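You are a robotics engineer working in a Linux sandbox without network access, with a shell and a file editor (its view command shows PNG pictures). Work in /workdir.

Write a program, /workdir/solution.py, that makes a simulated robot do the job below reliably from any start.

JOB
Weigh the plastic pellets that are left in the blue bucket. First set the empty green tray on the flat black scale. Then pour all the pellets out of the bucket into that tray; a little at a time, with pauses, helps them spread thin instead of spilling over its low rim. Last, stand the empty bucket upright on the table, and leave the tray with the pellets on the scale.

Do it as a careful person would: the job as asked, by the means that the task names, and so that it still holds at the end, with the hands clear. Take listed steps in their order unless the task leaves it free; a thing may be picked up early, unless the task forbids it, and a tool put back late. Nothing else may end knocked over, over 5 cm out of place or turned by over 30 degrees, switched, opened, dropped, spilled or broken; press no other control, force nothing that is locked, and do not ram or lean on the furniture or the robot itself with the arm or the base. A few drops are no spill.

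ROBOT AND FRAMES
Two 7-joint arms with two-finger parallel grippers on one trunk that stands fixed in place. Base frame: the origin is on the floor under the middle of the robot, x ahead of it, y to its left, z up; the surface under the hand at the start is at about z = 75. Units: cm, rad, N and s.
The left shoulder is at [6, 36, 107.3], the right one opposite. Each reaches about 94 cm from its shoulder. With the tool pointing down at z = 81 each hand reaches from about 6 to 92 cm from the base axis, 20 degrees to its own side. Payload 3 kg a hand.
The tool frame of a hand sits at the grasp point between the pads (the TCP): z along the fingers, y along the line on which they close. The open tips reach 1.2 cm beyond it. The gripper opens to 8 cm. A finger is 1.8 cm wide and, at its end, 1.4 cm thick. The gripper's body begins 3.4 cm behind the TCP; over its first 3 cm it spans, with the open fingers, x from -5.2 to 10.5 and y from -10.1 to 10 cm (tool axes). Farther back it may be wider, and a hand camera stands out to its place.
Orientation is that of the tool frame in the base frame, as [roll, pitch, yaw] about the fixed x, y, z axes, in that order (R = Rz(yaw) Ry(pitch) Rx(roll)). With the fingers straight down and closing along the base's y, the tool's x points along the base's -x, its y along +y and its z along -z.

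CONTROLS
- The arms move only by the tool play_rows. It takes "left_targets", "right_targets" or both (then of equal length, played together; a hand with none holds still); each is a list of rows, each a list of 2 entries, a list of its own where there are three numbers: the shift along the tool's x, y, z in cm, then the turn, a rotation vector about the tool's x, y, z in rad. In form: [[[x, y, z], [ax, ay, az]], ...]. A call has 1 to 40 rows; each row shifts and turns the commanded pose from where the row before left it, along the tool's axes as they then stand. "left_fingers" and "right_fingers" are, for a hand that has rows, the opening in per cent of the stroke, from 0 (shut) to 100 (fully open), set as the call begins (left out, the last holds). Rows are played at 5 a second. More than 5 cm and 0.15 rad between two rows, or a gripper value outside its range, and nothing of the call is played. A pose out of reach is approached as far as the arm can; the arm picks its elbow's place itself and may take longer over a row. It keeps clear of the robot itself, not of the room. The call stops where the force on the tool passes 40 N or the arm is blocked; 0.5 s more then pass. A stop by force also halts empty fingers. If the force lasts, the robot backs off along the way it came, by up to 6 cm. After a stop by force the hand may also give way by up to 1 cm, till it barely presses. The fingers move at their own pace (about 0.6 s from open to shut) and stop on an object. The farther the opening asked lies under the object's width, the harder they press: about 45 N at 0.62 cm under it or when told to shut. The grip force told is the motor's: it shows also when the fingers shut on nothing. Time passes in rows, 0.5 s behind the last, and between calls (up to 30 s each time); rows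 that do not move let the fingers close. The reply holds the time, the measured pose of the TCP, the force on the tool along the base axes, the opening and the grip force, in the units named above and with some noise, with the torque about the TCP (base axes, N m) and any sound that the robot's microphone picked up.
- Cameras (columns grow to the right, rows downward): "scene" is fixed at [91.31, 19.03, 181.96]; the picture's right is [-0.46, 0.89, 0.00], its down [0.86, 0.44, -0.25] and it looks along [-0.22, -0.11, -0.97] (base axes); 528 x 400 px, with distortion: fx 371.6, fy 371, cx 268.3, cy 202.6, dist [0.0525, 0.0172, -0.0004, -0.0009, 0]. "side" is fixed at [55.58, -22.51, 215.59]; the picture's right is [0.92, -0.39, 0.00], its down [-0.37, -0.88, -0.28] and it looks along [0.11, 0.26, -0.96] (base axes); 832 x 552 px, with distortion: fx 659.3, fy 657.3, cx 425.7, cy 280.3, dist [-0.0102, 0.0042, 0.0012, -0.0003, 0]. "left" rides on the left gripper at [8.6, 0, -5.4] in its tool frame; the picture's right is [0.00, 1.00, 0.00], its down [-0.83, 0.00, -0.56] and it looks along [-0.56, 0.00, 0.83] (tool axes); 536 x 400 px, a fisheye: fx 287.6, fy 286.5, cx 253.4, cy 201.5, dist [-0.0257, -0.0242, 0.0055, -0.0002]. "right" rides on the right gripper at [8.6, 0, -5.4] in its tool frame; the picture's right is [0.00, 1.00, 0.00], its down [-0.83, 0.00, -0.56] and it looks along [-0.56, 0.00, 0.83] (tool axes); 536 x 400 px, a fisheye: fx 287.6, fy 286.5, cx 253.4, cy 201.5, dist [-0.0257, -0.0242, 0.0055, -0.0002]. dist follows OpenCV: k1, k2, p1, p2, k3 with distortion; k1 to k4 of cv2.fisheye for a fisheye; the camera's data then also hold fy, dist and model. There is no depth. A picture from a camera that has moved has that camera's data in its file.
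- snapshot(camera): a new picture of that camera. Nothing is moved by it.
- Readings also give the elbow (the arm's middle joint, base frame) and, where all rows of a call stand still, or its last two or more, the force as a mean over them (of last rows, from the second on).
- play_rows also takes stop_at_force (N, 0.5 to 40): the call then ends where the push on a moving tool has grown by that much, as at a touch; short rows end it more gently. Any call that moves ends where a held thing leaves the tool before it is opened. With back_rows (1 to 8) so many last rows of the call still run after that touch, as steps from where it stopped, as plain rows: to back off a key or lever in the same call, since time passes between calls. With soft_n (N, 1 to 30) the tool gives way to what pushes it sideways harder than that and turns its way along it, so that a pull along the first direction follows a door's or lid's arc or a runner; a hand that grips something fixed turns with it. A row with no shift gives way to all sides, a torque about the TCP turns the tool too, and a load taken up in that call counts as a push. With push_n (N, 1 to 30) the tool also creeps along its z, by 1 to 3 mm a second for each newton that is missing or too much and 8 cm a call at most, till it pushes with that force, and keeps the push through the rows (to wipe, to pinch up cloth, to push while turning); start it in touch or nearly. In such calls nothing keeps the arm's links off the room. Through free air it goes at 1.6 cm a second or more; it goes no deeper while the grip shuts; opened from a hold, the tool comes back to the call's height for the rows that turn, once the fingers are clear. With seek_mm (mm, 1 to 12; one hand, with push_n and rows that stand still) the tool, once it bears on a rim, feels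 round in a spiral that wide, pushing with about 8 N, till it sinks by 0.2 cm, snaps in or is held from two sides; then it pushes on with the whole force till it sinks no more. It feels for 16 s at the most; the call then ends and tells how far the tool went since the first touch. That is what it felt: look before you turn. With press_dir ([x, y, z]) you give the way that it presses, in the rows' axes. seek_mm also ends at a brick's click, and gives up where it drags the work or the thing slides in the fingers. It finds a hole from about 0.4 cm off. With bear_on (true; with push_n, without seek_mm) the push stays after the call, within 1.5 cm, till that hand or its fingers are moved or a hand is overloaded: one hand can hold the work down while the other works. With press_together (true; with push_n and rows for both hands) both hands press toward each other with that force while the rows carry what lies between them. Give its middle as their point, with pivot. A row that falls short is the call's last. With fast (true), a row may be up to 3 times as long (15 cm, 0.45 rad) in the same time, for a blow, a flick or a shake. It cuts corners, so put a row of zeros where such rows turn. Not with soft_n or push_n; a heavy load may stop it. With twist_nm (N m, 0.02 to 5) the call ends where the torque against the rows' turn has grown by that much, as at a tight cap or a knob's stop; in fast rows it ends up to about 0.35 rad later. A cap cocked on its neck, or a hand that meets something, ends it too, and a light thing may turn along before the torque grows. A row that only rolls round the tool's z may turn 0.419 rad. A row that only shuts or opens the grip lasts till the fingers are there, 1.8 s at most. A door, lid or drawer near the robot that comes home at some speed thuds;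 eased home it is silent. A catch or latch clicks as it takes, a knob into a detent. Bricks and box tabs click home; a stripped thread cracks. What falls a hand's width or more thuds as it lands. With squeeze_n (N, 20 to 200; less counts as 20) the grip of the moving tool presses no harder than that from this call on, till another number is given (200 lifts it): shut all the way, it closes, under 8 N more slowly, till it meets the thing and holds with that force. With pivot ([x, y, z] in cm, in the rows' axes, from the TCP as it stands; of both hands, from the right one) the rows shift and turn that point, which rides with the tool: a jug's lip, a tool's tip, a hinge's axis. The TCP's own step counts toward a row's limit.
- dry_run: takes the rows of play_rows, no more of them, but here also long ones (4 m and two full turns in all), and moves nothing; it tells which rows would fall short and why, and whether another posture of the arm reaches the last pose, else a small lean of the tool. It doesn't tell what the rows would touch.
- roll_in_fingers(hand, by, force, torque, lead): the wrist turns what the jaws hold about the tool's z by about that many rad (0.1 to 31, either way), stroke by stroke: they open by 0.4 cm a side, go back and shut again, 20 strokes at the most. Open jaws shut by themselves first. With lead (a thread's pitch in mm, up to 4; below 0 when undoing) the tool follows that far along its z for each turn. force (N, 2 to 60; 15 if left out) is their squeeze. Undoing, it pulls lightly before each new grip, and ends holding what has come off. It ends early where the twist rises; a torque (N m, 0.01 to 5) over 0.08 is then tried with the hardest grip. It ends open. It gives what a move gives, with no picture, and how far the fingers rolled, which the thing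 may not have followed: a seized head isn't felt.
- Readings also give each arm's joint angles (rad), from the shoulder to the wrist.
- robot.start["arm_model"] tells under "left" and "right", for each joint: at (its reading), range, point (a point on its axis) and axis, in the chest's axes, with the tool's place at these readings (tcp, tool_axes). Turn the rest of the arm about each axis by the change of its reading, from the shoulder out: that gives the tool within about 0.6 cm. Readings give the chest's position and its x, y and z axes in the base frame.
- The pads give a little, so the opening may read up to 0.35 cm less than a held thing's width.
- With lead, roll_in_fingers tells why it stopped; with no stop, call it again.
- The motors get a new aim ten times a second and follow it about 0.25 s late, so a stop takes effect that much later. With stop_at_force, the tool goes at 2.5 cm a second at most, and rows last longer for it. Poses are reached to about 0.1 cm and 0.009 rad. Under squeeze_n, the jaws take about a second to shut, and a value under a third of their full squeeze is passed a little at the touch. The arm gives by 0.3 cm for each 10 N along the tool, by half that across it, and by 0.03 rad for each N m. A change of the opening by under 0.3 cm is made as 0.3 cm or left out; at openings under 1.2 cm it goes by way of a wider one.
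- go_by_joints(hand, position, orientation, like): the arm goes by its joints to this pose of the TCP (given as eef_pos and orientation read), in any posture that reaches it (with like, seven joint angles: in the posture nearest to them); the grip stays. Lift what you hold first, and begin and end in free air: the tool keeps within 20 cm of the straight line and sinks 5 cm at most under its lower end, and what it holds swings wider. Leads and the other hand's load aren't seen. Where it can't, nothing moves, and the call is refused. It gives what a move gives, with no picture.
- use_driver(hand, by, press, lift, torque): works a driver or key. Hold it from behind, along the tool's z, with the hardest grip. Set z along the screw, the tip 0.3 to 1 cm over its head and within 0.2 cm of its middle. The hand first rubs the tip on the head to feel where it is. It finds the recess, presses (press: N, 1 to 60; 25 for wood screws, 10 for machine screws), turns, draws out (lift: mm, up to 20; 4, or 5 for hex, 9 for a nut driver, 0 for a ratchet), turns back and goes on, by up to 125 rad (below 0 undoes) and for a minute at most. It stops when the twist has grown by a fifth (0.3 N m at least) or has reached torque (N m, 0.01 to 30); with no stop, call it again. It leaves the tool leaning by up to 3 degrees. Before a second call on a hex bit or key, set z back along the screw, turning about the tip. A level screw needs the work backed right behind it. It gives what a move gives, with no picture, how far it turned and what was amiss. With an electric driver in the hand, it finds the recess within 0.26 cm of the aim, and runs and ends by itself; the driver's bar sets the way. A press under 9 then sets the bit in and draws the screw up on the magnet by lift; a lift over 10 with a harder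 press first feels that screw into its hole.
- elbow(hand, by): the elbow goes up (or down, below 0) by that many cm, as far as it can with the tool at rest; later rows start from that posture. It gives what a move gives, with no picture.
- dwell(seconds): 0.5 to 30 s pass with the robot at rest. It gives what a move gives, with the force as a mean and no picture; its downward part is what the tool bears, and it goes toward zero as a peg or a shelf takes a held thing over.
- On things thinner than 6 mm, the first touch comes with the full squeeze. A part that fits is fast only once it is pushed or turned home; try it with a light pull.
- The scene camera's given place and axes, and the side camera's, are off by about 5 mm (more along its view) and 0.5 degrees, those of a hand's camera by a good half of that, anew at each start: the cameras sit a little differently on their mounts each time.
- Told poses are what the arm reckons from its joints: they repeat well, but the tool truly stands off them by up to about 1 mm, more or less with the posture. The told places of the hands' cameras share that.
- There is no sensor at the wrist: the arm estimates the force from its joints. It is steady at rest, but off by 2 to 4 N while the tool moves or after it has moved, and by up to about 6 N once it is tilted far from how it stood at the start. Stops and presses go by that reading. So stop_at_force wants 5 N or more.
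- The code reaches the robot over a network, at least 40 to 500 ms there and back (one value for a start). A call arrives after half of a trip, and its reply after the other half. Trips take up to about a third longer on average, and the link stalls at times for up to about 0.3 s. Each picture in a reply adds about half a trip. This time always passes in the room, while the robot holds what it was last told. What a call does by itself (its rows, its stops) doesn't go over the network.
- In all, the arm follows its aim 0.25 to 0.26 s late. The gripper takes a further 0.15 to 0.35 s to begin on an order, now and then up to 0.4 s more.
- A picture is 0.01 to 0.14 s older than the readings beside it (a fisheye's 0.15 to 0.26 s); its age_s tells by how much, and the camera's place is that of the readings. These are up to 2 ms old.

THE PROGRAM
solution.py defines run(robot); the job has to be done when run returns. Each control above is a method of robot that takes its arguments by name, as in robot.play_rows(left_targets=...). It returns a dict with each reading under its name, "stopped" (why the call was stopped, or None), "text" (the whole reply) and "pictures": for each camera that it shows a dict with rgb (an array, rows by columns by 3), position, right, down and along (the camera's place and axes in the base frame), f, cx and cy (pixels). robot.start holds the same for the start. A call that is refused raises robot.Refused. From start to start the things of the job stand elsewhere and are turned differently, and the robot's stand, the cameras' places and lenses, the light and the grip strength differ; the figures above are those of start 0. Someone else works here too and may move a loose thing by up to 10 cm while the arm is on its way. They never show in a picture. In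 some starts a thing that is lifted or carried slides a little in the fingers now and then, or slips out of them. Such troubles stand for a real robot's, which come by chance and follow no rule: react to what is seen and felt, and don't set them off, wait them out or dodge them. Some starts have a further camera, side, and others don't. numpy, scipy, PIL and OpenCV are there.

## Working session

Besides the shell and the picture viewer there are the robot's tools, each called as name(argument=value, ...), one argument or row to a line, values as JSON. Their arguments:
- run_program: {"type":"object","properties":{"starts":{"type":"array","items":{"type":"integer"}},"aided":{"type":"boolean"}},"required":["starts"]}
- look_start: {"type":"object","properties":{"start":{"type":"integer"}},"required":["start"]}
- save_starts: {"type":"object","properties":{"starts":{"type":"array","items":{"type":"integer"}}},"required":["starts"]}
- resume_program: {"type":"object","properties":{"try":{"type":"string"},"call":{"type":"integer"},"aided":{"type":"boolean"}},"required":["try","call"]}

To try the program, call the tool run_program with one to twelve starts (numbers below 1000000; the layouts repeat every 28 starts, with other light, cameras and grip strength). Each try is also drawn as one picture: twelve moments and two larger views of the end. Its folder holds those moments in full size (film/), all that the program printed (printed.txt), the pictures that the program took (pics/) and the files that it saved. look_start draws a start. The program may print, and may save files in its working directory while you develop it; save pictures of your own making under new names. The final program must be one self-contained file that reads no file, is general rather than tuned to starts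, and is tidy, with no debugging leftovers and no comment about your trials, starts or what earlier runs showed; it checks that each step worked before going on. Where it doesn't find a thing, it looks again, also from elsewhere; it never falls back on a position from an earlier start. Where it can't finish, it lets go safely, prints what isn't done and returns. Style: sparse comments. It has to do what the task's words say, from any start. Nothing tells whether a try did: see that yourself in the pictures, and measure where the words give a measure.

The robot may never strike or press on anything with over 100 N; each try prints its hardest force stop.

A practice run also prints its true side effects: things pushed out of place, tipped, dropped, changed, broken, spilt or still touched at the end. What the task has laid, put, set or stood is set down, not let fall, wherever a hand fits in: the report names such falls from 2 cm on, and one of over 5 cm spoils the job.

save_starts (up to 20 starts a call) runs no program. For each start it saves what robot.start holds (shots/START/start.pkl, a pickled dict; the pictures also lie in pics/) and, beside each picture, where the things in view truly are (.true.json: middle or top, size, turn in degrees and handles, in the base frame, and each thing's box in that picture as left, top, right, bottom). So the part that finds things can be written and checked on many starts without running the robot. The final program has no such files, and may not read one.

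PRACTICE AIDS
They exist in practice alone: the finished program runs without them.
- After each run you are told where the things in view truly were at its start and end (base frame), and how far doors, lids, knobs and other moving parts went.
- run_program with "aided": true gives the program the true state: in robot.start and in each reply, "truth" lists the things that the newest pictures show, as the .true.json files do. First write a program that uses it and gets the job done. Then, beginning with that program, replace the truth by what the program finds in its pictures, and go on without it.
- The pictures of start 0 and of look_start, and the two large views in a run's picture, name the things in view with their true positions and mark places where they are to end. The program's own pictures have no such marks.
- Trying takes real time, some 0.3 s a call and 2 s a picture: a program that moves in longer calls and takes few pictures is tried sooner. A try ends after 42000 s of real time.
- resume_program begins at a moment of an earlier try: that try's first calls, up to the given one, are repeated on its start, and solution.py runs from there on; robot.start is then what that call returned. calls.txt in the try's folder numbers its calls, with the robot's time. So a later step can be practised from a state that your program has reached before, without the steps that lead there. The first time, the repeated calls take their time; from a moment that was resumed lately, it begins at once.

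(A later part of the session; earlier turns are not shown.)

View /workdir/v/a.png

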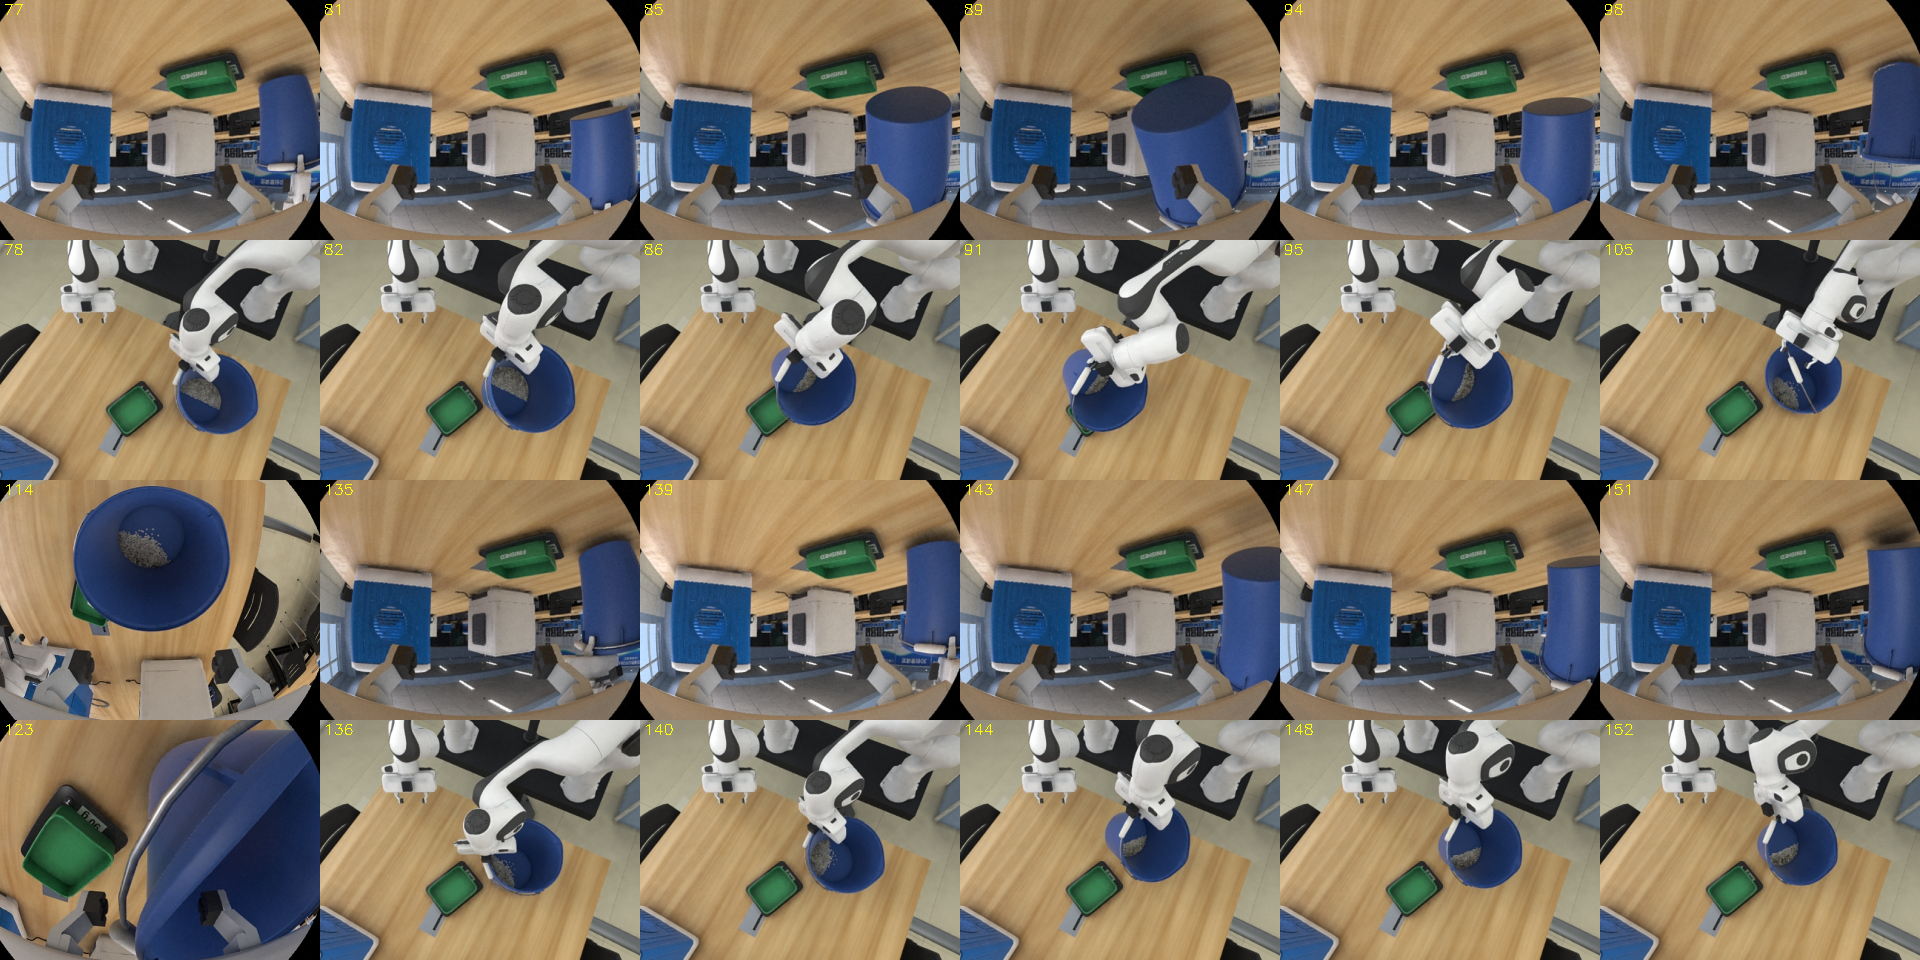

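```bash
cd /workdir && ls && ls tries 2>/dev/null | tail -20; wc -l src/*.py solution.py; cat src/e_job.py
```

```text
build.sh
crop.py
ct.py
dev
ed.py
ends.py
final_v1.py
final_v2.py
final_v3.py
final_v4.py
gr.sh
mont.py
pics
pl.sh
runs
seq.py
shots
sm.py
sol.py
solution.py
src
start0
summ.py
v
    88 src/a_head.py
   300 src/b_see.py
    71 src/c_arm.py
   132 src/d_rig.py
   491 src/e_job.py
  1082 solution.py
  2164 total

# ---------------------------------------------------------------- plans

TRAY_ON_SCALE = shift(-1.8, 0, SCALE_HEIGHT)  # leaves the display and the tare button free
TRAY_TOP = TABLE + SCALE_HEIGHT + TRAY_HEIGHT
WALL_GRIP = shift(0, -12.85, 23.5) @ turn(x=7 * DEG) @ DOWN
POUR_GRIP = turn(z=-20 * DEG) @ shift(x=-1.25) @ WALL_GRIP  # the outer finger keeps the bail from swinging
LIP = np.array([0, 14.3, BUCKET_HEIGHT])
LEVEL_TILT, FLOW_TILTS, LAST_TILT = 86 * DEG, np.arange(100, 118.1, 1.5) * DEG, 137 * DEG
LIFT = 3.0
OPEN = 75
EMPTY, WALL = 0.08, 0.66  # between these widths the fingers hold a plain wall
CAMERA = shift(8.7, 0, -5.4) @ turn(y=-0.596) @ turn(z=np.pi / 2)


def plan_tray(rig, tray, scale, bucket):
    """The way to a wall of the tray, the grip on it, and where the tray is to stand."""
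    here = rig.aim["right"]
    for offsets, leans, quarters in (((0,), (0,), (0, 2)), ((0, -2.5, 2.5), (0, -8, 11, 20), range(4))):
        plans, paths, costs = [], [], []
        for wall, offset, flip, lean in itertools.product(range(4), offsets, (0, 1), leans):
            grip = (turn(z=wall * np.pi / 2) @ shift(offset, -(6.85, 8.8)[wall % 2], 2.0 + 0.03 * abs(lean))
                    @ turn(z=flip * np.pi) @ DOWN @ turn(y=lean * DEG))
            over = shift(z=9) @ tray @ grip
            ways = [swing(here, over, long_way) for long_way in (False, True)]
            for quarter in quarters:
                goal = scale @ TRAY_ON_SCALE @ turn(z=quarter * np.pi / 2)
                rest = [tray @ grip, *swing(tray @ grip, goal @ grip, count=8), shift(z=9) @ goal @ grip]
                for long_way, way in enumerate(ways):
                    plans.append((way, grip, goal))
                    paths.append(way + rest)
                    costs.append(0.02 * (apart(here, over)[1] + apart(tray, goal)[1] + wall % 2 + long_way)
                                 + 0.004 * abs(offset) + 0.002 * abs(lean) + 0.15 * (quarter % 2))
        margin = rig.rate("right", paths, bucket)[0]
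        best = np.argmax(np.minimum(margin, 0.45) - costs - (margin < 0))
        if margin[best] > 0.3:
            break
    if margin[best] < -0.04:
        raise Trouble("the tray can't be brought onto the scale")
    return plans[best]


def under_bail(grip):
    """The grip leant outward on the bail's side: the finger gets under the bail, the palm stays off the rim."""
    outward = np.sign(grip[:2, 1] @ grip[:2, 3])
    return shift(z=0.15) @ grip @ turn(x=outward * 20 * DEG) if grip[1, 3] < 0 else grip


def pouring_pose(tray, yaw, tilt, gap=1.5):
    """The bucket tilted with its lip over the tray, short of the middle by what the pellets fly."""
    ahead = np.interp(tilt / DEG, [86, 100, 120, 135], [3, -4, -4, -1.5])
    return shift(*tray[:2, 3], TRAY_TOP + gap) @ turn(z=yaw) @ shift(y=ahead) @ turn(x=-tilt) @ shift(*-LIP)


def carrying_poses(stand, tray, yaw, pull):
    """The bucket's way from its stand to lying level over the tray, bent toward the robot by pull."""
    end = pouring_pose(tray, yaw, LEVEL_TILT)
    poses = []
    for share in np.linspace(0, 1, 13):
        bend = pull * np.sin(np.pi * share) * np.array([-0.9, 0.4, 0])
        lip = (1 - share) * apply(stand, LIP) + share * apply(end, LIP) + bend
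        heading = (1 - share) * yaw_of(stand) + share * yaw
        pose = shift(*lip) @ turn(z=heading) @ turn(x=-LEVEL_TILT * share) @ shift(*-LIP)
        poses.append(shift(z=TRAY_TOP + 6 - 2 * share - apply(pose, BUCKET.corners)[:, 2].min()) @ pose)
    return poses


def stands_near(bucket, scale):
    """Places for the bucket: where it is, and farther onto the table where the scale leaves room."""
    x, y = bucket[:2, 3]
    places = [(x, y)] + [(x + step, y + side) for step in (4, 9, 14) if x + step < 66
                         for side in (0, 5 * np.sign(35 - y))]
    return [shift(*place, TABLE) for i, place in enumerate(places)
            if i == 0 or scale_gap(scale, [*place, TABLE]) > FOOT_RADIUS + 6]


def plan_pour(rig, bucket, tray, scale):
    """The way to the bucket, its next stand, the heading and bend of the pour, and the room it takes."""
    here, over = rig.aim["left"], bucket @ POUR_GRIP @ shift(z=-9.5)
    ways = [swing(here, over, long_way) for long_way in (False, True)]
    entry = [bucket @ under_bail(POUR_GRIP), bucket @ POUR_GRIP]
    plans, paths, buckets, costs = [], [], [], []
    for stand, yaw, pull in itertools.product(stands_near(bucket, scale), np.arange(-22.5, 61, 7.5) * DEG, (0, 8, 16)):
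        poses = [bucket, *swing(bucket, shift(z=LIFT) @ stand), *carrying_poses(stand, tray, yaw, pull)]
        poses += [pouring_pose(tray, yaw, tilt) for tilt in (*FLOW_TILTS[::4], 128 * DEG, LAST_TILT)]
        sags = [6 * DEG * np.clip(np.arccos(np.clip(pose[2, 2], -1, 1)) / LAST_TILT, 0, 1) ** 2 for pose in poses]
        held = [pose @ POUR_GRIP @ turn(x=sag) for pose, sag in zip(poses, sags)]
        for way, long_way in itertools.product(ways, (False, True)[:1 + (abs(yaw_of(bucket)) > 2)]):
            first = swing(bucket, shift(z=LIFT) @ stand, long_way)
            plans.append((way, stand, long_way, yaw, pull))
            paths.append(way + entry + [pose @ POUR_GRIP for pose in first] + held[11:])
            buckets.append([bucket] * 12 + first + poses[11:])
            costs.append(0.01 * apart(bucket, stand)[0] + 0.003 * pull + 0.1 * abs(yaw))
    margin, centres, radii = rig.rate("left", paths, buckets, Arm.LINKS)
    late = rig.arms["left"].follow(rig.joints("left"), paths)[0][:, 22:]
    late = rig.arms["left"].slack(late.reshape(-1, 7)).reshape(len(paths), -1).min(1)
    best = np.argmax(np.minimum(margin, 0.25) + np.minimum(late, 0.6) - costs - 9 * (margin < 0.03))
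    if margin[best] < 0.03:
        return None
    return plans[best], (np.array(buckets[best]), centres[best], radii)


def plan_turn(rig, bucket, scale):
    """The way to some place on the rim, the grip there, and a stand from which the bucket can be poured."""
    here = rig.aim["left"]
    grips = [POUR_GRIP] + [turn(z=angle * DEG) @ WALL_GRIP for angle in (120, 140, 220, 240)]
    plans, paths, buckets, costs = [], [], [], []
    for (rank, grip), flip, long_way in itertools.product(enumerate(grips), (0, 1), (False, True)):
        grip = grip @ turn(z=flip * np.pi)
        way = swing(here, bucket @ grip @ shift(z=-9.5), long_way)
        for stand, share in itertools.product(stands_near(bucket, scale), (0, 0.3, 0.6)):
            stand = stand @ turn(z=share * yaw_of(bucket))
            poses = [bucket, *swing(bucket, stand)]
            plans.append((way, grip, stand))
            held = [pose @ grip for pose in poses]
            paths.append([*way, bucket @ under_bail(grip), *held, shift(z=9.5) @ held[-1]])
            buckets.append([bucket] * 11 + poses + [stand])
            costs.append(0.1 * (rank > 0) + 0.1 * abs(yaw_of(stand)) + 0.004 * abs(stand[0, 3] - 58))
    margin = rig.rate("left", paths, buckets, Arm.LINKS)[0]
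    best = np.argmax(np.minimum(margin, 0.3) - costs - (margin < 0))
    if margin[best] < 0 or near(bucket, plans[best][2], 3, 0.3):
        raise Trouble("the bucket can't be brought over the tray")
    return plans[best]


def watching_poses(tray, yaw, room):
    """Poses from which the right hand sees the pour from the side, clear of the room that it takes."""
    buckets, centres, radii = room
    body = np.array([(0, 0, -2), (0, 7, -6), (0, -7, -6), (7, 0, -6), (0, 0, -14), (0, 0, -24), (9, 0, -21)])
    target = pouring_pose(tray, yaw, FLOW_TILTS[0]) @ [0, 0, 20, 1]
    rated = []
    for distance, side, z in itertools.product((30, 36, 42, 48), (0, 15, 30, 45, 60), (92, 97, 104, 112, 120)):
        camera = (shift(*target[:2], z) @ turn(z=yaw + side * DEG) @ shift(x=-distance) @ turn(z=-side * DEG / 3)
                  @ turn(y=np.pi / 2 + np.arctan2(z - 90, distance)) @ turn(z=np.pi / 2))
        pose = camera @ inv(CAMERA)
        points = apply(pose, body)
        gap = min(bucket_gap(buckets, points, 6).min(),
                  (norm(centres[..., None, :] - points, axis=-1) - radii[:, None]).min() - 9)
        if gap > 3 and points[:, 0].min() > 12:
            rated.append((abs(distance - 42) + 0.2 * side + abs(97 - z) / 3 - 2 * min(gap, 7), pose))
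    return [pose for _, pose in sorted(rated, key=lambda item: item[0])] + [shift(35, -48, 112) @ turn(z=0.8) @ DOWN]


# ---------------------------------------------------------------- the job

class Job:
    def __init__(self, robot):
        self.rig = Rig(robot)
        self.poses = {}
        self.grip = self.first_grip = self.tray_look = None
        self.poured = False
        self.fallen = set()
        self.done = dict.fromkeys(["tray on the scale", "all pellets in the tray", "empty bucket stood up"], False)

    def update(self, shape, views):
        """Follows a thing from where it was, or else finds it anew; tells whether it was seen."""
        known = self.poses.get(shape)
        pose, seen = (None, 0) if known is None else locate(shape, views, known, any_yaw=False)
        if seen < 0.5 or not near(pose, known, 2.5, 0.2):
            guess = search(shape, views, known)
            pose, seen = (None, 0) if guess is None else locate(shape, views, guess)
            if seen < 0.6:
                return False
        if shape is TRAY:
            z = TABLE + SCALE_HEIGHT * (scale_gap(self.poses[SCALE], pose[:3, 3]) == 0)
            if abs(z - pose[2, 3]) > 0.1:
                pose = locate(TRAY, views, at_height(pose, z), any_yaw=False)[0]
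        if shape is SCALE and known is None:
            pose = display_ahead(pose, views)
        elif shape is SCALE and not near(pose, known, np.inf, np.pi / 2):
            pose = pose @ turn(z=np.pi)
        self.poses[shape] = pose
        return True

    def survey(self):
        """Finds all three things, moving the hands to other viewpoints where one is hidden."""
        rig, missing = self.rig, [SCALE, TRAY, BUCKET]
        for count, place in enumerate((None, (45, 42), (62, 18), (40, 18), (66, 40))):
            if place:
                for hand, side in (("right", -1), ("left", 1)):
                    rig.travel(hand, [shift(place[0], side * place[1], 120) @ DOWN], fingers=100)
            if count == 3:
                self.poses.pop(missing[0], None)
            views = rig.look("left", "right", *rig.fixed)
            if missing[0] is SCALE and SCALE in self.poses and not scale_gone(self.poses[SCALE], views):
                missing.pop(0)
            while missing and self.update(missing[0], views):
                missing.pop(0)
            if not missing:
                return
        raise Trouble(f"the {missing[0].name} was not found")

    def view_from_above(self, shape, aside=(0, 0)):
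        x, y = self.poses[shape][:2, 3] + aside
        if shape is BUCKET:
            hand = "left"
            places = [(12, 0, 127.5, 0), (12, 0, 124, 0.1), (18, 0, 123, 0.25), (24, 0, 122, 0.35)]
        else:
            hand, side = "right", np.interp(y, [-25, 0], [0, 6])
            places = [(12, side, 106, 0), (12, side + 6, 108, 0), (20, side, 106, 0.2),
                      (26, side + 6, 106, 0.35), (12, side, 120, 0)]
        goals = [shift(x - back, y - side, z) @ DOWN @ turn(y=-lean) @ shift(*-CAMERA[:3, 3])
                 for back, side, z, lean in places]
        if not any(near(self.rig.aim[hand], goal, 2.5, 0.05) for goal in goals):
            self.rig.travel(hand, goals, self.poses[BUCKET], fingers=100)
        return self.rig.look(hand)

    def inspect(self, shape):
        """Measures a thing with a hand's camera from close above."""
        for aside in ((0, 0), (-3, 2), (2, -3)):
            before, views = self.poses[shape], self.view_from_above(shape, aside)
            if not self.update(shape, views):
                self.survey()
            elif near(before, self.poses[shape], 4, np.inf):
                if shape is BUCKET:
                    self.poses[shape] = locate(shape, views, self.poses[shape])[0]
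                if shape is SCALE:
                    self.poses[shape] = display_ahead(self.poses[shape], views)
                return self.poses[shape]
        raise Trouble(f"the {shape.name} could not be measured")

    def confirm(self, hand, shape):
        """The pose of a thing that the hand hovers over, if it has stayed in place."""
        known = self.poses[shape]
        borders = borders_of(shape, known, self.rig.look(hand))
        if borders:
            slack = (1, 1, 0, 0, 0, 0.02 if shape is BUCKET else 0.1)
            pose, _, met = fit(shape, known, borders, slack, widths=(15, 5, 1.5))
            if coverage(shape, pose, borders, met) > 0.3 and near(pose, known, 2, 0.15):
                return pose
        raise Trouble(f"the {shape.name} is no longer where it was")

    def still_there(self, hand, shape):
        known = self.poses[shape]
        own, *others = self.rig.look(hand, OTHER[hand], "scene")
        pose, seen = locate(shape, others, known, any_yaw=False)
        return mismatch(shape, known, own) < 0.015 and (seen < 0.6 or near(pose, known, 3.5, np.inf))

    def take(self, hand, shape, way, grip):
        """Grips a thing by its wall, looking again on the way down."""
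        rig, back = self.rig, inv(self.poses[shape] @ grip) @ way[-1]
        if not rig.move(hand, way, fingers=OPEN):
            raise Trouble(f"the hand did not get to the {shape.name}")
        pose = self.poses[shape] = self.confirm(hand, shape)
        goal = pose @ grip
        if not rig.move(hand, [between(goal @ back, goal, 0.3), goal @ shift(z=-0.4)], step=1, stop_at_force=7):
            raise Trouble(f"the fingers met something at the {shape.name}")
        if not self.still_there(hand, shape):
            raise Trouble(f"the {shape.name} is no longer where it was")
        if shape is BUCKET:
            self.pass_bail(pose @ under_bail(grip))
        rig.move(hand, [goal], step=0.2, spin=0.08)
        if not EMPTY < rig.fingers(hand, 0) < WALL:
            raise Trouble(f"the fingers did not get the {shape.name}'s wall")
        self.grip = self.first_grip = grip

    def pass_bail(self, entry):
        """Closes the fingers most of the way; the bail stops them if they are not deep enough."""
        for depth in (0, 0.3):
            self.rig.move("left", [entry @ shift(z=depth)], step=0.1, spin=0.06)
            if self.rig.fingers("left", 20) < 1.8:
                return
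            self.rig.fingers("left", OPEN)
        raise Trouble("the bail is in the fingers' way")

    def held(self, hand):
        return self.rig.pose(hand) @ inv(self.grip)

    def carry(self, hand, shape, poses, **pace):
        """Takes a held thing through the poses, then measures its grip; tells whether both went well."""
        arrived = self.rig.move(hand, [pose @ self.grip for pose in poses], **pace)
        return self.see_grip(hand, shape) and arrived

    def see_grip(self, hand, shape):
        """Measures how the held thing sits in the fingers now; tells whether it was seen."""
        pose = self.held(hand)
        own = self.rig.look("right")
        if self.rig.width(hand) < EMPTY:
            self.poses[shape] = shift(*pose[:2, 3], TABLE) @ turn(z=yaw_of(pose))
            self.fallen.add(shape)
            raise Trouble(f"the {shape.name} slipped out of the fingers")
        if shape is TRAY:
            if np.mean(own[0].masks["green"] != self.tray_look) < 0.04:  # it has not slid
                return True
            self.tray_look = own[0].masks["green"]
            views, slack = own + self.rig.look("scene", "left"), [0.2, 0.2, 0.4, 0.05, 0.05, 0.01]
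        else:
            views, slack = own + self.rig.look("scene"), [0.1, 0.05, 0.25, 0.06, 0.04, 0.005]
            if pose[2, 2] > 0.7 and self.rig.width(hand) < WALL:  # it hangs with its wall flat between the pads
                pose = pose @ self.grip @ turn(x=rotvec(self.first_grip, self.grip)[0]) @ inv(self.grip)
                slack[3] = 0
        borders = borders_of(shape, pose, views)
        if not borders:
            return False
        pose, _, met = min((fit(shape, pose, borders, slack, self.grip[:3, 3], widths)
                            for widths in ((10, 3, 1.2), (1.2,))), key=lambda result: result[1])
        if coverage(shape, pose, borders, met) < 0.3:
            return False
        self.grip = inv(pose) @ self.rig.pose(hand)
        return True

    def set_down(self, hand, shape, goal, opening):
        """Lowers a held thing till it bears on what is under it, and lets it go."""
        rig, beyond = self.rig, 0.3 if self.grip is self.first_grip else 1.8
        rig.move(hand, [shift(z=z) @ goal @ self.grip for z in (0.8, -beyond)], step=0.3, spin=0.02, stop_at_force=8)
        self.poses[shape] = goal
        self.fallen.discard(shape)
        lowest = (goal @ self.first_grip)[2, 3] - 0.05  # keeps the palm off the rim as the fingers open
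        if rig.aim[hand][2, 3] < lowest:
            rig.play(hand, [at_height(rig.aim[hand], lowest)])
        rig.fingers(hand, opening)
        rig.move(hand, [shift(z=9.5) @ rig.aim[hand]], step=2.5)

    def make_room(self):
        """Takes the left hand out of the right one's way, to where it sees the scale."""
        bucket, scale = self.poses[BUCKET][:2, 3], self.poses[SCALE][:2, 3]
        lookout = shift(min(bucket[0], scale[0], 70) - 4, max(bucket[1] - 7, scale[1] + 24), 121) @ DOWN
        self.rig.travel("left", [lookout], self.poses[BUCKET], fingers=100)

    def place_tray(self):
        rig = self.rig
        if scale_gap(self.poses[SCALE], self.poses[TRAY][:3, 3]) > 5:
            self.inspect(SCALE)
        way, grip, goal = plan_tray(rig, self.inspect(TRAY), self.poses[SCALE], self.poses[BUCKET])
        self.take("right", TRAY, way, grip)
        self.tray_look = rig.look("right")[0].masks["green"]
        stand, z = self.poses[TRAY], goal[2, 3] + 2.4
        try:
            for place in (stand, goal):
                if self.grip[2, 3] > TRAY_HEIGHT - 0.5:
                    raise Trouble("the tray has slid down to its rim")
                if not self.carry("right", TRAY, swing(at_height(stand, z), at_height(place, z)), step=2, spin=0.1):
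                    raise Trouble("the tray did not come along")
                if scale_gone(self.poses[SCALE], rig.look("left", "right", "scene")):
                    raise Trouble("the scale has been moved")
            stand = goal
        finally:
            if rig.width("right") > EMPTY:
                if norm(self.held("right")[:2, 3] - stand[:2, 3]) > 2:
                    self.carry("right", TRAY, swing(self.held("right"), at_height(stand, z - 1)), step=2, spin=0.1)
                self.set_down("right", TRAY, stand, 30)

    def tray_in_place(self):
        if TRAY in self.fallen or scale_gap(self.poses[SCALE], self.poses[TRAY][:3, 3]) > 0:
            return False
        tray = self.inspect(TRAY)
        if scale_gone(self.poses[SCALE], self.rig.look("right")):
            raise Trouble("the scale has been moved")
        tray = inv(self.poses[SCALE] @ TRAY_ON_SCALE) @ tray
        return norm(tray[:3, 3]) < 2.7 and abs(wrap(4 * yaw_of(tray))) < 4 * 12 * DEG

    def move_bucket(self, poses, **pace):
        if not self.carry("left", BUCKET, poses, **pace):
            raise Trouble("the bucket did not come along")
        if self.held("left")[2, 2] > 0.4 and (self.rig.width("left") > WALL or self.grip[2, 3] > BUCKET_HEIGHT - 1):
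            raise Trouble("the bucket has slid down to its rim")

    def lift_bucket(self, stand, long_way=False):
        lifted = shift(z=LIFT) @ self.poses[BUCKET]
        self.move_bucket([lifted], step=0.7)
        self.move_bucket(swing(lifted, shift(z=LIFT) @ stand, long_way), step=1.5, spin=0.08)

    def stand_bucket(self):
        """Stands the held bucket under where it hangs."""
        if self.rig.width("left") > EMPTY:
            pose = self.held("left")
            self.set_down("left", BUCKET, shift(*pose[:2, 3], TABLE) @ turn(z=yaw_of(pose)), 90)

    def turn_bucket(self):
        lookouts = [shift(45, -25, 108) @ turn(z=angle) @ DOWN for angle in (1.2, 0.6, 0)]
        self.rig.travel("right", lookouts, self.poses[BUCKET])
        way, grip, stand = plan_turn(self.rig, self.poses[BUCKET], self.poses[SCALE])
        self.take("left", BUCKET, way, grip)
        try:
            self.lift_bucket(stand)
        finally:
            self.stand_bucket()

    def pour(self):
        rig = self.rig
        for _ in range(3):
            plan = plan_pour(rig, self.inspect(BUCKET), self.poses[TRAY], self.poses[SCALE])
            if plan:
                break
            self.turn_bucket()
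        else:
            raise Trouble("the side opposite the spout is out of reach")
        (way, stand, long_way, yaw, pull), room = plan
        tray = self.poses[TRAY]
        over = carrying_poses(stand, tray, yaw, pull)
        rig.travel("right", watching_poses(tray, yaw, room), self.poses[BUCKET], fingers=100)
        self.take("left", BUCKET, way, POUR_GRIP)
        try:
            self.lift_bucket(stand, long_way)
        except Trouble:
            self.stand_bucket()
            raise
        try:
            for part in (over[:2], over[2:5], over[5:9], over[9:]):
                self.watch_tray(tray)
                self.move_bucket(part, step=1.8, spin=0.05)
            self.tip_out(tray, yaw)
        finally:
            if rig.width("left") > EMPTY:
                self.bring_back(stand, over, tray, yaw)

    def watch_tray(self, tray):
        if self.update(TRAY, self.rig.look("right", "scene")) and not near(self.poses[TRAY], tray, 4, np.inf):
            raise Trouble("the tray has been moved")
        self.poses[TRAY] = tray

    def tilt_bucket(self, tray, yaw, tilt, gap, **pace):
        """Tilts the bucket over the tray, less far than asked where the arm has no room."""
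        poses = [pouring_pose(tray, yaw, tilt - less * DEG, gap) for less in (0, 3, 6, 9, 12)]
        margin = self.rig.rate("left", [[pose @ self.grip] * 2 for pose in poses])[0]
        self.move_bucket([poses[np.argmax(np.minimum(margin, 0))]], **pace)

    def tip_out(self, tray, yaw):
        """Pours a little at a time, with pauses, and shakes the last pellets off the ledge in the spout."""
        for tilt, gap in ((93 * DEG, 3), (98 * DEG, 2)):
            self.watch_tray(tray)
            self.tilt_bucket(tray, yaw, tilt, gap, step=0.8, spin=0.02)
        for tilt in FLOW_TILTS[::4 if self.poured else 1]:
            self.tilt_bucket(tray, yaw, tilt, 1.5, step=0.4, spin=0.008)
        for tilt in (127 * DEG, LAST_TILT):
            self.tilt_bucket(tray, yaw, tilt, 2, step=1, spin=0.025)
        for reach in (1.1, 1.6, 2.1):
            self.tilt_bucket(tray, yaw, LAST_TILT, 2, step=1, spin=0.025)
            stroke = apply(turn(z=yaw), [0, reach, 0])
            shake = [shift(*side * stroke) @ self.rig.aim["left"] for side in (1, -1) * 4 + (0, 0)]
            if not self.rig.play("left", shake):
                raise Trouble("the bucket was stopped over the tray")
            self.see_grip("left", BUCKET)
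        self.poured = True

    def bring_back(self, stand, over, tray, yaw):
        """Takes the bucket back the way it came, in stages, as it settles anew in the fingers."""
        tilt = np.arccos(np.clip(self.held("left")[2, 2], -1, 1))
        poses = [pouring_pose(tray, yaw, less, 3) for less in np.arange(tilt - 4 * DEG, LEVEL_TILT, -8 * DEG)]
        poses += [pose for pose in over[::-1] if pose[2, 2] >= np.cos(tilt) - 1e-6]
        for part in np.array_split(poses, 1 + len(poses) // 5):
            if not self.carry("left", BUCKET, part, step=2.2, spin=0.07):
                self.carry("left", BUCKET, [shift(z=4) @ self.held("left"), shift(z=4) @ part[-1]], step=1.5, spin=0.05)
        self.carry("left", BUCKET, [over[0], shift(z=LIFT) @ stand], step=1.5, spin=0.05)
        self.stand_bucket()

    def bucket_empty(self):
        """Looks into the bucket once it has been poured from."""
        return self.poured and not pellets_in_bucket(self.inspect(BUCKET), *self.rig.look("left"))

    def let_go(self):
        """Opens both hands and lifts them clear."""
        rig = self.rig
        for hand, opening, clear in (("right", 50, TRAY_TOP + 8), ("left", 100, TABLE + BUCKET_HEIGHT + 7)):
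            if not rig.is_open(hand):
                rig.fingers(hand, opening)
            if rig.aim[hand][2, 3] < clear - 1:
                rig.move(hand, [at_height(rig.aim[hand], clear)], step=2)

    def attempt(self):
        tray, pellets, bucket = self.done
        self.survey()
        self.make_room()
        self.done[tray] = self.tray_in_place()
        if not self.done[tray]:
            self.place_tray()
            if not self.tray_in_place():
                raise Trouble("the tray does not stand well on the scale")
        self.done[tray] = True
        for _ in range(3):
            if self.bucket_empty() and BUCKET not in self.fallen:
                break
            self.pour()
        empty = self.bucket_empty()
        self.done[bucket] = True
        if not self.tray_in_place():
            raise Trouble("the tray no longer stands well on the scale")
        self.done[pellets] = empty and pellets_in_tray(self.poses[TRAY], self.rig.look("right")) > 0.05


def run(robot):
    job = Job(robot)
    for _ in range(10):
        try:
            job.attempt()
            break
        except (Trouble, robot.Refused) as trouble:
            print("Starting over:", trouble)
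            job.let_go()
    undone = [step for step, done in job.done.items() if not done]
    print("Not done: " + "; ".join(undone) if undone else "Done.")
```

```bash
cd /workdir && cat src/a_head.py src/d_rig.py; cat build.sh; cat ends.py seq.py ct.py
```

```text
"""Set the green tray on the scale, pour the bucket's pellets into it, stand the bucket back.

Lengths are in cm, angles in rad, poses are 4 x 4 matrices in the robot's base frame.
"""
import itertools

import cv2
import numpy as np
from numpy.linalg import inv, norm
from scipy.optimize import least_squares
from scipy.spatial import ConvexHull
from scipy.spatial.transform import Rotation

DEG = np.pi / 180
TABLE = 75.0
SCALE_HEIGHT, TRAY_HEIGHT, BUCKET_HEIGHT = 1.8, 4.0, 26.3
FOOT_RADIUS, RIM_RADIUS, BAIL_RADIUS, SPOUT_RADIUS = 10.2, 14.0, 14.6, 15.0
WOOD_TINT = np.array([1.19, 1.0, 0.73])
OTHER = {"left": "right", "right": "left"}


class Trouble(Exception):
    """A step did not work out."""


# ---------------------------------------------------------------- geometry

def shift(x=0.0, y=0.0, z=0.0):
    pose = np.eye(4)
    pose[:3, 3] = x, y, z
    return pose


def turn(x=0.0, y=0.0, z=0.0):
    pose = np.eye(4)
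    pose[:3, :3] = Rotation.from_rotvec([x, y, z]).as_matrix()
    return pose


def apply(pose, points):
    return np.asarray(points, float) @ pose[:3, :3].T + pose[:3, 3]


def yaw_of(pose):
    return np.arctan2(pose[1, 0], pose[0, 0])


def wrap(angle):
    return (angle + np.pi) % (2 * np.pi) - np.pi


def rotvec(a, b):
    return Rotation.from_matrix(a[:3, :3].T @ b[:3, :3]).as_rotvec()


def apart(a, b):
    return norm(a[:3, 3] - b[:3, 3]), norm(rotvec(a, b))


def near(a, b, distance, angle):
    gap, twist = apart(a, b)
    return gap < distance and twist < angle


def at_height(pose, z):
    return shift(z=z - pose[2, 3]) @ pose


def between(a, b, share):
    return shift(*(b[:3, 3] - a[:3, 3]) * share) @ a @ turn(*rotvec(a, b) * share)


def swing(a, b, long_way=False, count=10):
    """Poses from a to b, turning about the vertical the short or the long way round."""
    _, _, z, w = Rotation.from_matrix(b[:3, :3] @ a[:3, :3].T).as_quat()
    angle = wrap(2 * np.arctan2(z, w))
    if long_way:
        angle -= np.copysign(2 * np.pi, angle)

    def spun(pose, by):
        return shift(*pose[:3, 3]) @ turn(z=by) @ shift(*-pose[:3, 3]) @ pose

    b = spun(b, -angle)
    return [spun(between(a, b, share), angle * share) for share in np.linspace(0, 1, count + 1)[1:]]


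DOWN = turn(y=np.pi)


def bucket_gap(buckets, centres, radii):
    """Gap between balls (..., n, 3) and the bucket with its bail, at poses (..., 4, 4)."""
    local = (centres - buckets[..., None, :3, 3]) @ buckets[..., :3, :3]
    z = local[..., 2]
    radial = norm(local[..., :2], axis=-1) - np.interp(z, [0, 14, 22], [FOOT_RADIUS, 12, BAIL_RADIUS + 1])
    return (np.hypot(np.maximum(radial, 0), np.maximum(np.abs(z - 13.25) - 13.25, 0)) - radii).min(-1)


def scale_gap(scale, points):
    """Level distance of points from the scale."""
    return norm(np.maximum(np.abs(apply(inv(scale), points)[..., :2]) - SCALE.corners.max(0)[:2], 0), axis=-1)


class Rig:
    """Moves the hands to poses in the base frame and takes pictures."""

    def __init__(self, robot):
        self.robot, self.reading = robot, robot.start
        self.arms = {hand: Arm(robot.start, hand) for hand in ("left", "right")}
        self.aim = {hand: self.pose(hand) for hand in self.arms}
        self.fixed = [name for name in robot.start["pictures"] if name not in self.arms]
        self.gains = {name: colour_gains(View(picture)) for name, picture in robot.start["pictures"].items()}
        self.views = {name: View(picture, self.gains[name]) for name, picture in robot.start["pictures"].items()}

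    def pose(self, hand):
        pose = shift(*self.reading[hand + "_eef_pos"])
        pose[:3, :3] = Rotation.from_euler("xyz", self.reading[hand + "_orientation"]).as_matrix()
        return pose

    def joints(self, hand):
        return np.array(self.reading[hand + "_joint angles"])

    def width(self, hand):
        return self.reading[hand + "_gripper_width"]

    def is_open(self, hand):
        return self.width(hand) > 3.5

    def wait(self, seconds):
        """Rests; a hand with no load then stands at its true aim, which a force stop may have shifted."""
        self.reading, self.views = self.robot.dwell(seconds=seconds), {}
        self.aim.update({hand: self.pose(hand) for hand in self.arms if self.is_open(hand)})

    def look(self, *cameras):
        if not self.views:
            self.wait(0.5)
        for name in cameras:
            if name not in self.views:
                self.views[name] = View(self.robot.snapshot(camera=name)["pictures"][name], self.gains[name])
        return [self.views[name] for name in cameras]

    def play(self, hand, poses, fingers=None, **options):
        """Plays one row for each pose and tells whether the hand got to the last."""
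        rows = [[apply(inv(a), b[:3, 3]).tolist(), rotvec(a, b).tolist()]
                for a, b in zip([self.aim[hand], *poses], poses)]
        if fingers is not None:
            options[hand + "_fingers"] = fingers
        self.reading, self.views = self.robot.play_rows(**{hand + "_targets": rows}, **options), {}
        arrived = not self.reading["stopped"] and near(self.pose(hand), poses[-1], 0.8, 0.07)
        self.aim[hand] = poses[-1] if arrived else self.pose(hand)
        return arrived

    def move(self, hand, way, step=4.0, spin=0.13, **options):
        """Goes through the poses at an even pace (cm and rad a row), easing in and out."""
        way = [self.aim[hand], *way]
        marks = np.cumsum([0] + [max(np.divide(apart(a, b), (step, spin))) + 1e-6 for a, b in zip(way, way[1:])])
        stops = np.linspace(0, marks[-1], int(marks[-1] // 37) + 2)
        for begin, end in zip(stops, stops[1:]):
            pace = np.convolve(np.ones(int(end - begin) + 1), np.ones(3))
            places = np.interp(begin + (end - begin) * np.cumsum(pace) / pace.sum(), marks, np.arange(len(way)))
            legs = np.minimum(places.astype(int), len(way) - 2)
            if not self.play(hand, [between(way[i], way[i + 1], at - i) for i, at in zip(legs, places)], **options):
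                return False
        return True

    def fingers(self, hand, opening):
        for _ in range(3):  # a force stop halts the fingers
            if self.play(hand, [self.aim[hand]], fingers=opening):
                break
        self.wait(0.5)
        return self.width(hand)

    def rate(self, hand, paths, bucket=None, count=None):
        """A margin for each path, above 0 where it is in reach and clear; and the balls along it.

        Only the first count balls are kept off the bucket, for a hand that holds it.
        """
        trace, margin = self.arms[hand].follow(self.joints(hand), paths)
        centres, radii = self.arms[hand].balls(trace.reshape(-1, 7))
        centres = centres.reshape(*trace.shape[:2], -1, 3)
        links = slice(Arm.LINKS)
        margin = np.minimum(margin, 0.1 * ((centres[..., links, 2] - radii[links]).min((1, 2)) - TABLE - 1))
        if bucket is not None:
            gaps = bucket_gap(np.asarray(bucket), centres[..., :count, :], radii[:count])
            margin = np.minimum(margin, 0.1 * (gaps.min(1) - 1))
        return margin, centres, radii

    def route(self, hand, goals, bucket):
        """A way through free air to the first of the goals that is well in reach, or None."""
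        here, high = self.aim[hand], TABLE + BUCKET_HEIGHT + 7
        paths, costs = [], []
        for (rank, goal), long_way, over in itertools.product(enumerate(goals), (False, True), (False, True)):
            z = max(here[2, 3], goal[2, 3], over * high)
            first = at_height(here, z if over else max(here[2, 3], min(z, high)))
            paths.append([first, *swing(first, at_height(goal, z if over else goal[2, 3]), long_way, 14), goal])
            costs.append(0.1 * rank / len(goals) + 0.05 * long_way + 0.03 * over)
        margin, centres, radii = self.rate(hand, paths, bucket)
        other = self.arms[OTHER[hand]].balls(self.joints(OTHER[hand])[None])[0]
        gaps = (norm(centres[..., None, :] - other, axis=-1) - radii[:, None] - radii).min((1, 2, 3))
        margin = np.minimum(margin, 0.1 * (gaps - 3))
        best = np.argmax(np.minimum(margin, 0.2) - costs - (margin < 0))
        return paths[best] if margin[best] > -0.05 else None

    def travel(self, hand, goals, bucket=None, fingers=None):
        """Takes a hand to one of the goals while both are empty, by way of their first postures if need be."""
        for _ in range(2):
            way = self.route(hand, goals, bucket)
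            if way and self.move(hand, way, fingers=fingers):
                return
            self.unwind(hand)
            self.unwind(OTHER[hand])
        raise Trouble(f"the {hand} hand found no way to its goal")

    def unwind(self, hand):
        """Brings an empty hand back to its first posture, high over the table."""
        arm = self.arms[hand]
        self.move(hand, [at_height(self.aim[hand], max(self.aim[hand][2, 3], TABLE + BUCKET_HEIGHT + 14))])
        self.reading = self.robot.go_by_joints(hand=hand, position=[55, -34 * arm.inward, 120],
                                               orientation=[np.pi, 0, np.pi], like=arm.rest.tolist())
        self.aim[hand], self.views = self.pose(hand), {}

#!/bin/bash
cd /workdir; cat src/a_head.py src/b_see.py src/c_arm.py src/d_rig.py src/e_job.py > sol.py
if [ "$1" = final ]; then cp sol.py solution.py; else cat sol.py dev/wrap.py > solution.py; fi
python3 -c "import ast;ast.parse(open('solution.py').read())"
import sys,glob,cv2,numpy as np
from mont import mont
ims=[];lab=[]
for run in sorted(sum([glob.glob(f'runs/{a}*') for a in sys.argv[1:]],[])):
    L=cv2.imread(sorted(glob.glob(run+'/pics/*left.png'))[-1]); R=cv2.imread(sorted(glob.glob(run+'/pics/*right.png'))[-1])
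    L=cv2.resize((255*(L[15:185,170:340]/255.)**0.6).astype(np.uint8),(200,200))
    R=R.copy(); R[-150:,-150:]=cv2.resize(L,(150,150),interpolation=cv2.INTER_AREA)
    ims.append(R); lab.append(run[5:])
mont(ims,'v/a.png',3,536,lab)
import cv2,sys,glob,numpy as np
d=f'runs/{sys.argv[1]}/pics/';rows=[]
for row in sys.argv[2:]:
    im=[]
    for k in row.split(','):
        x=cv2.resize(cv2.imread(glob.glob(d+f'{int(k):03d}_*.png')[0]),(320,240),interpolation=cv2.INTER_AREA)
        cv2.putText(x,k,(3,14),0,.5,(0,255,255),1);im.append(x)
    rows.append(np.hstack(im))
w=max(r.shape[1] for r in rows)
cv2.imwrite('v/a.png',np.vstack([np.pad(r,((0,0),(0,w-r.shape[1]),(0,0))) for r in rows]))
import sys
L=[l.split() for l in open(f'runs/{sys.argv[1]}/calls.txt')]; t=0;o=[]
for l in L:
    d=float(l[1])-t; t=float(l[1])
    if l[3]!='snapshot' and int(sys.argv[2])<=int(l[0])<=int(sys.argv[3]): o.append(f"{l[0]}{l[3][0]}{d:.1f}" if l[3]!='dwell' else 'd')
    if len(l)>4: o.append(str(l[4:]))
print(*o)
```

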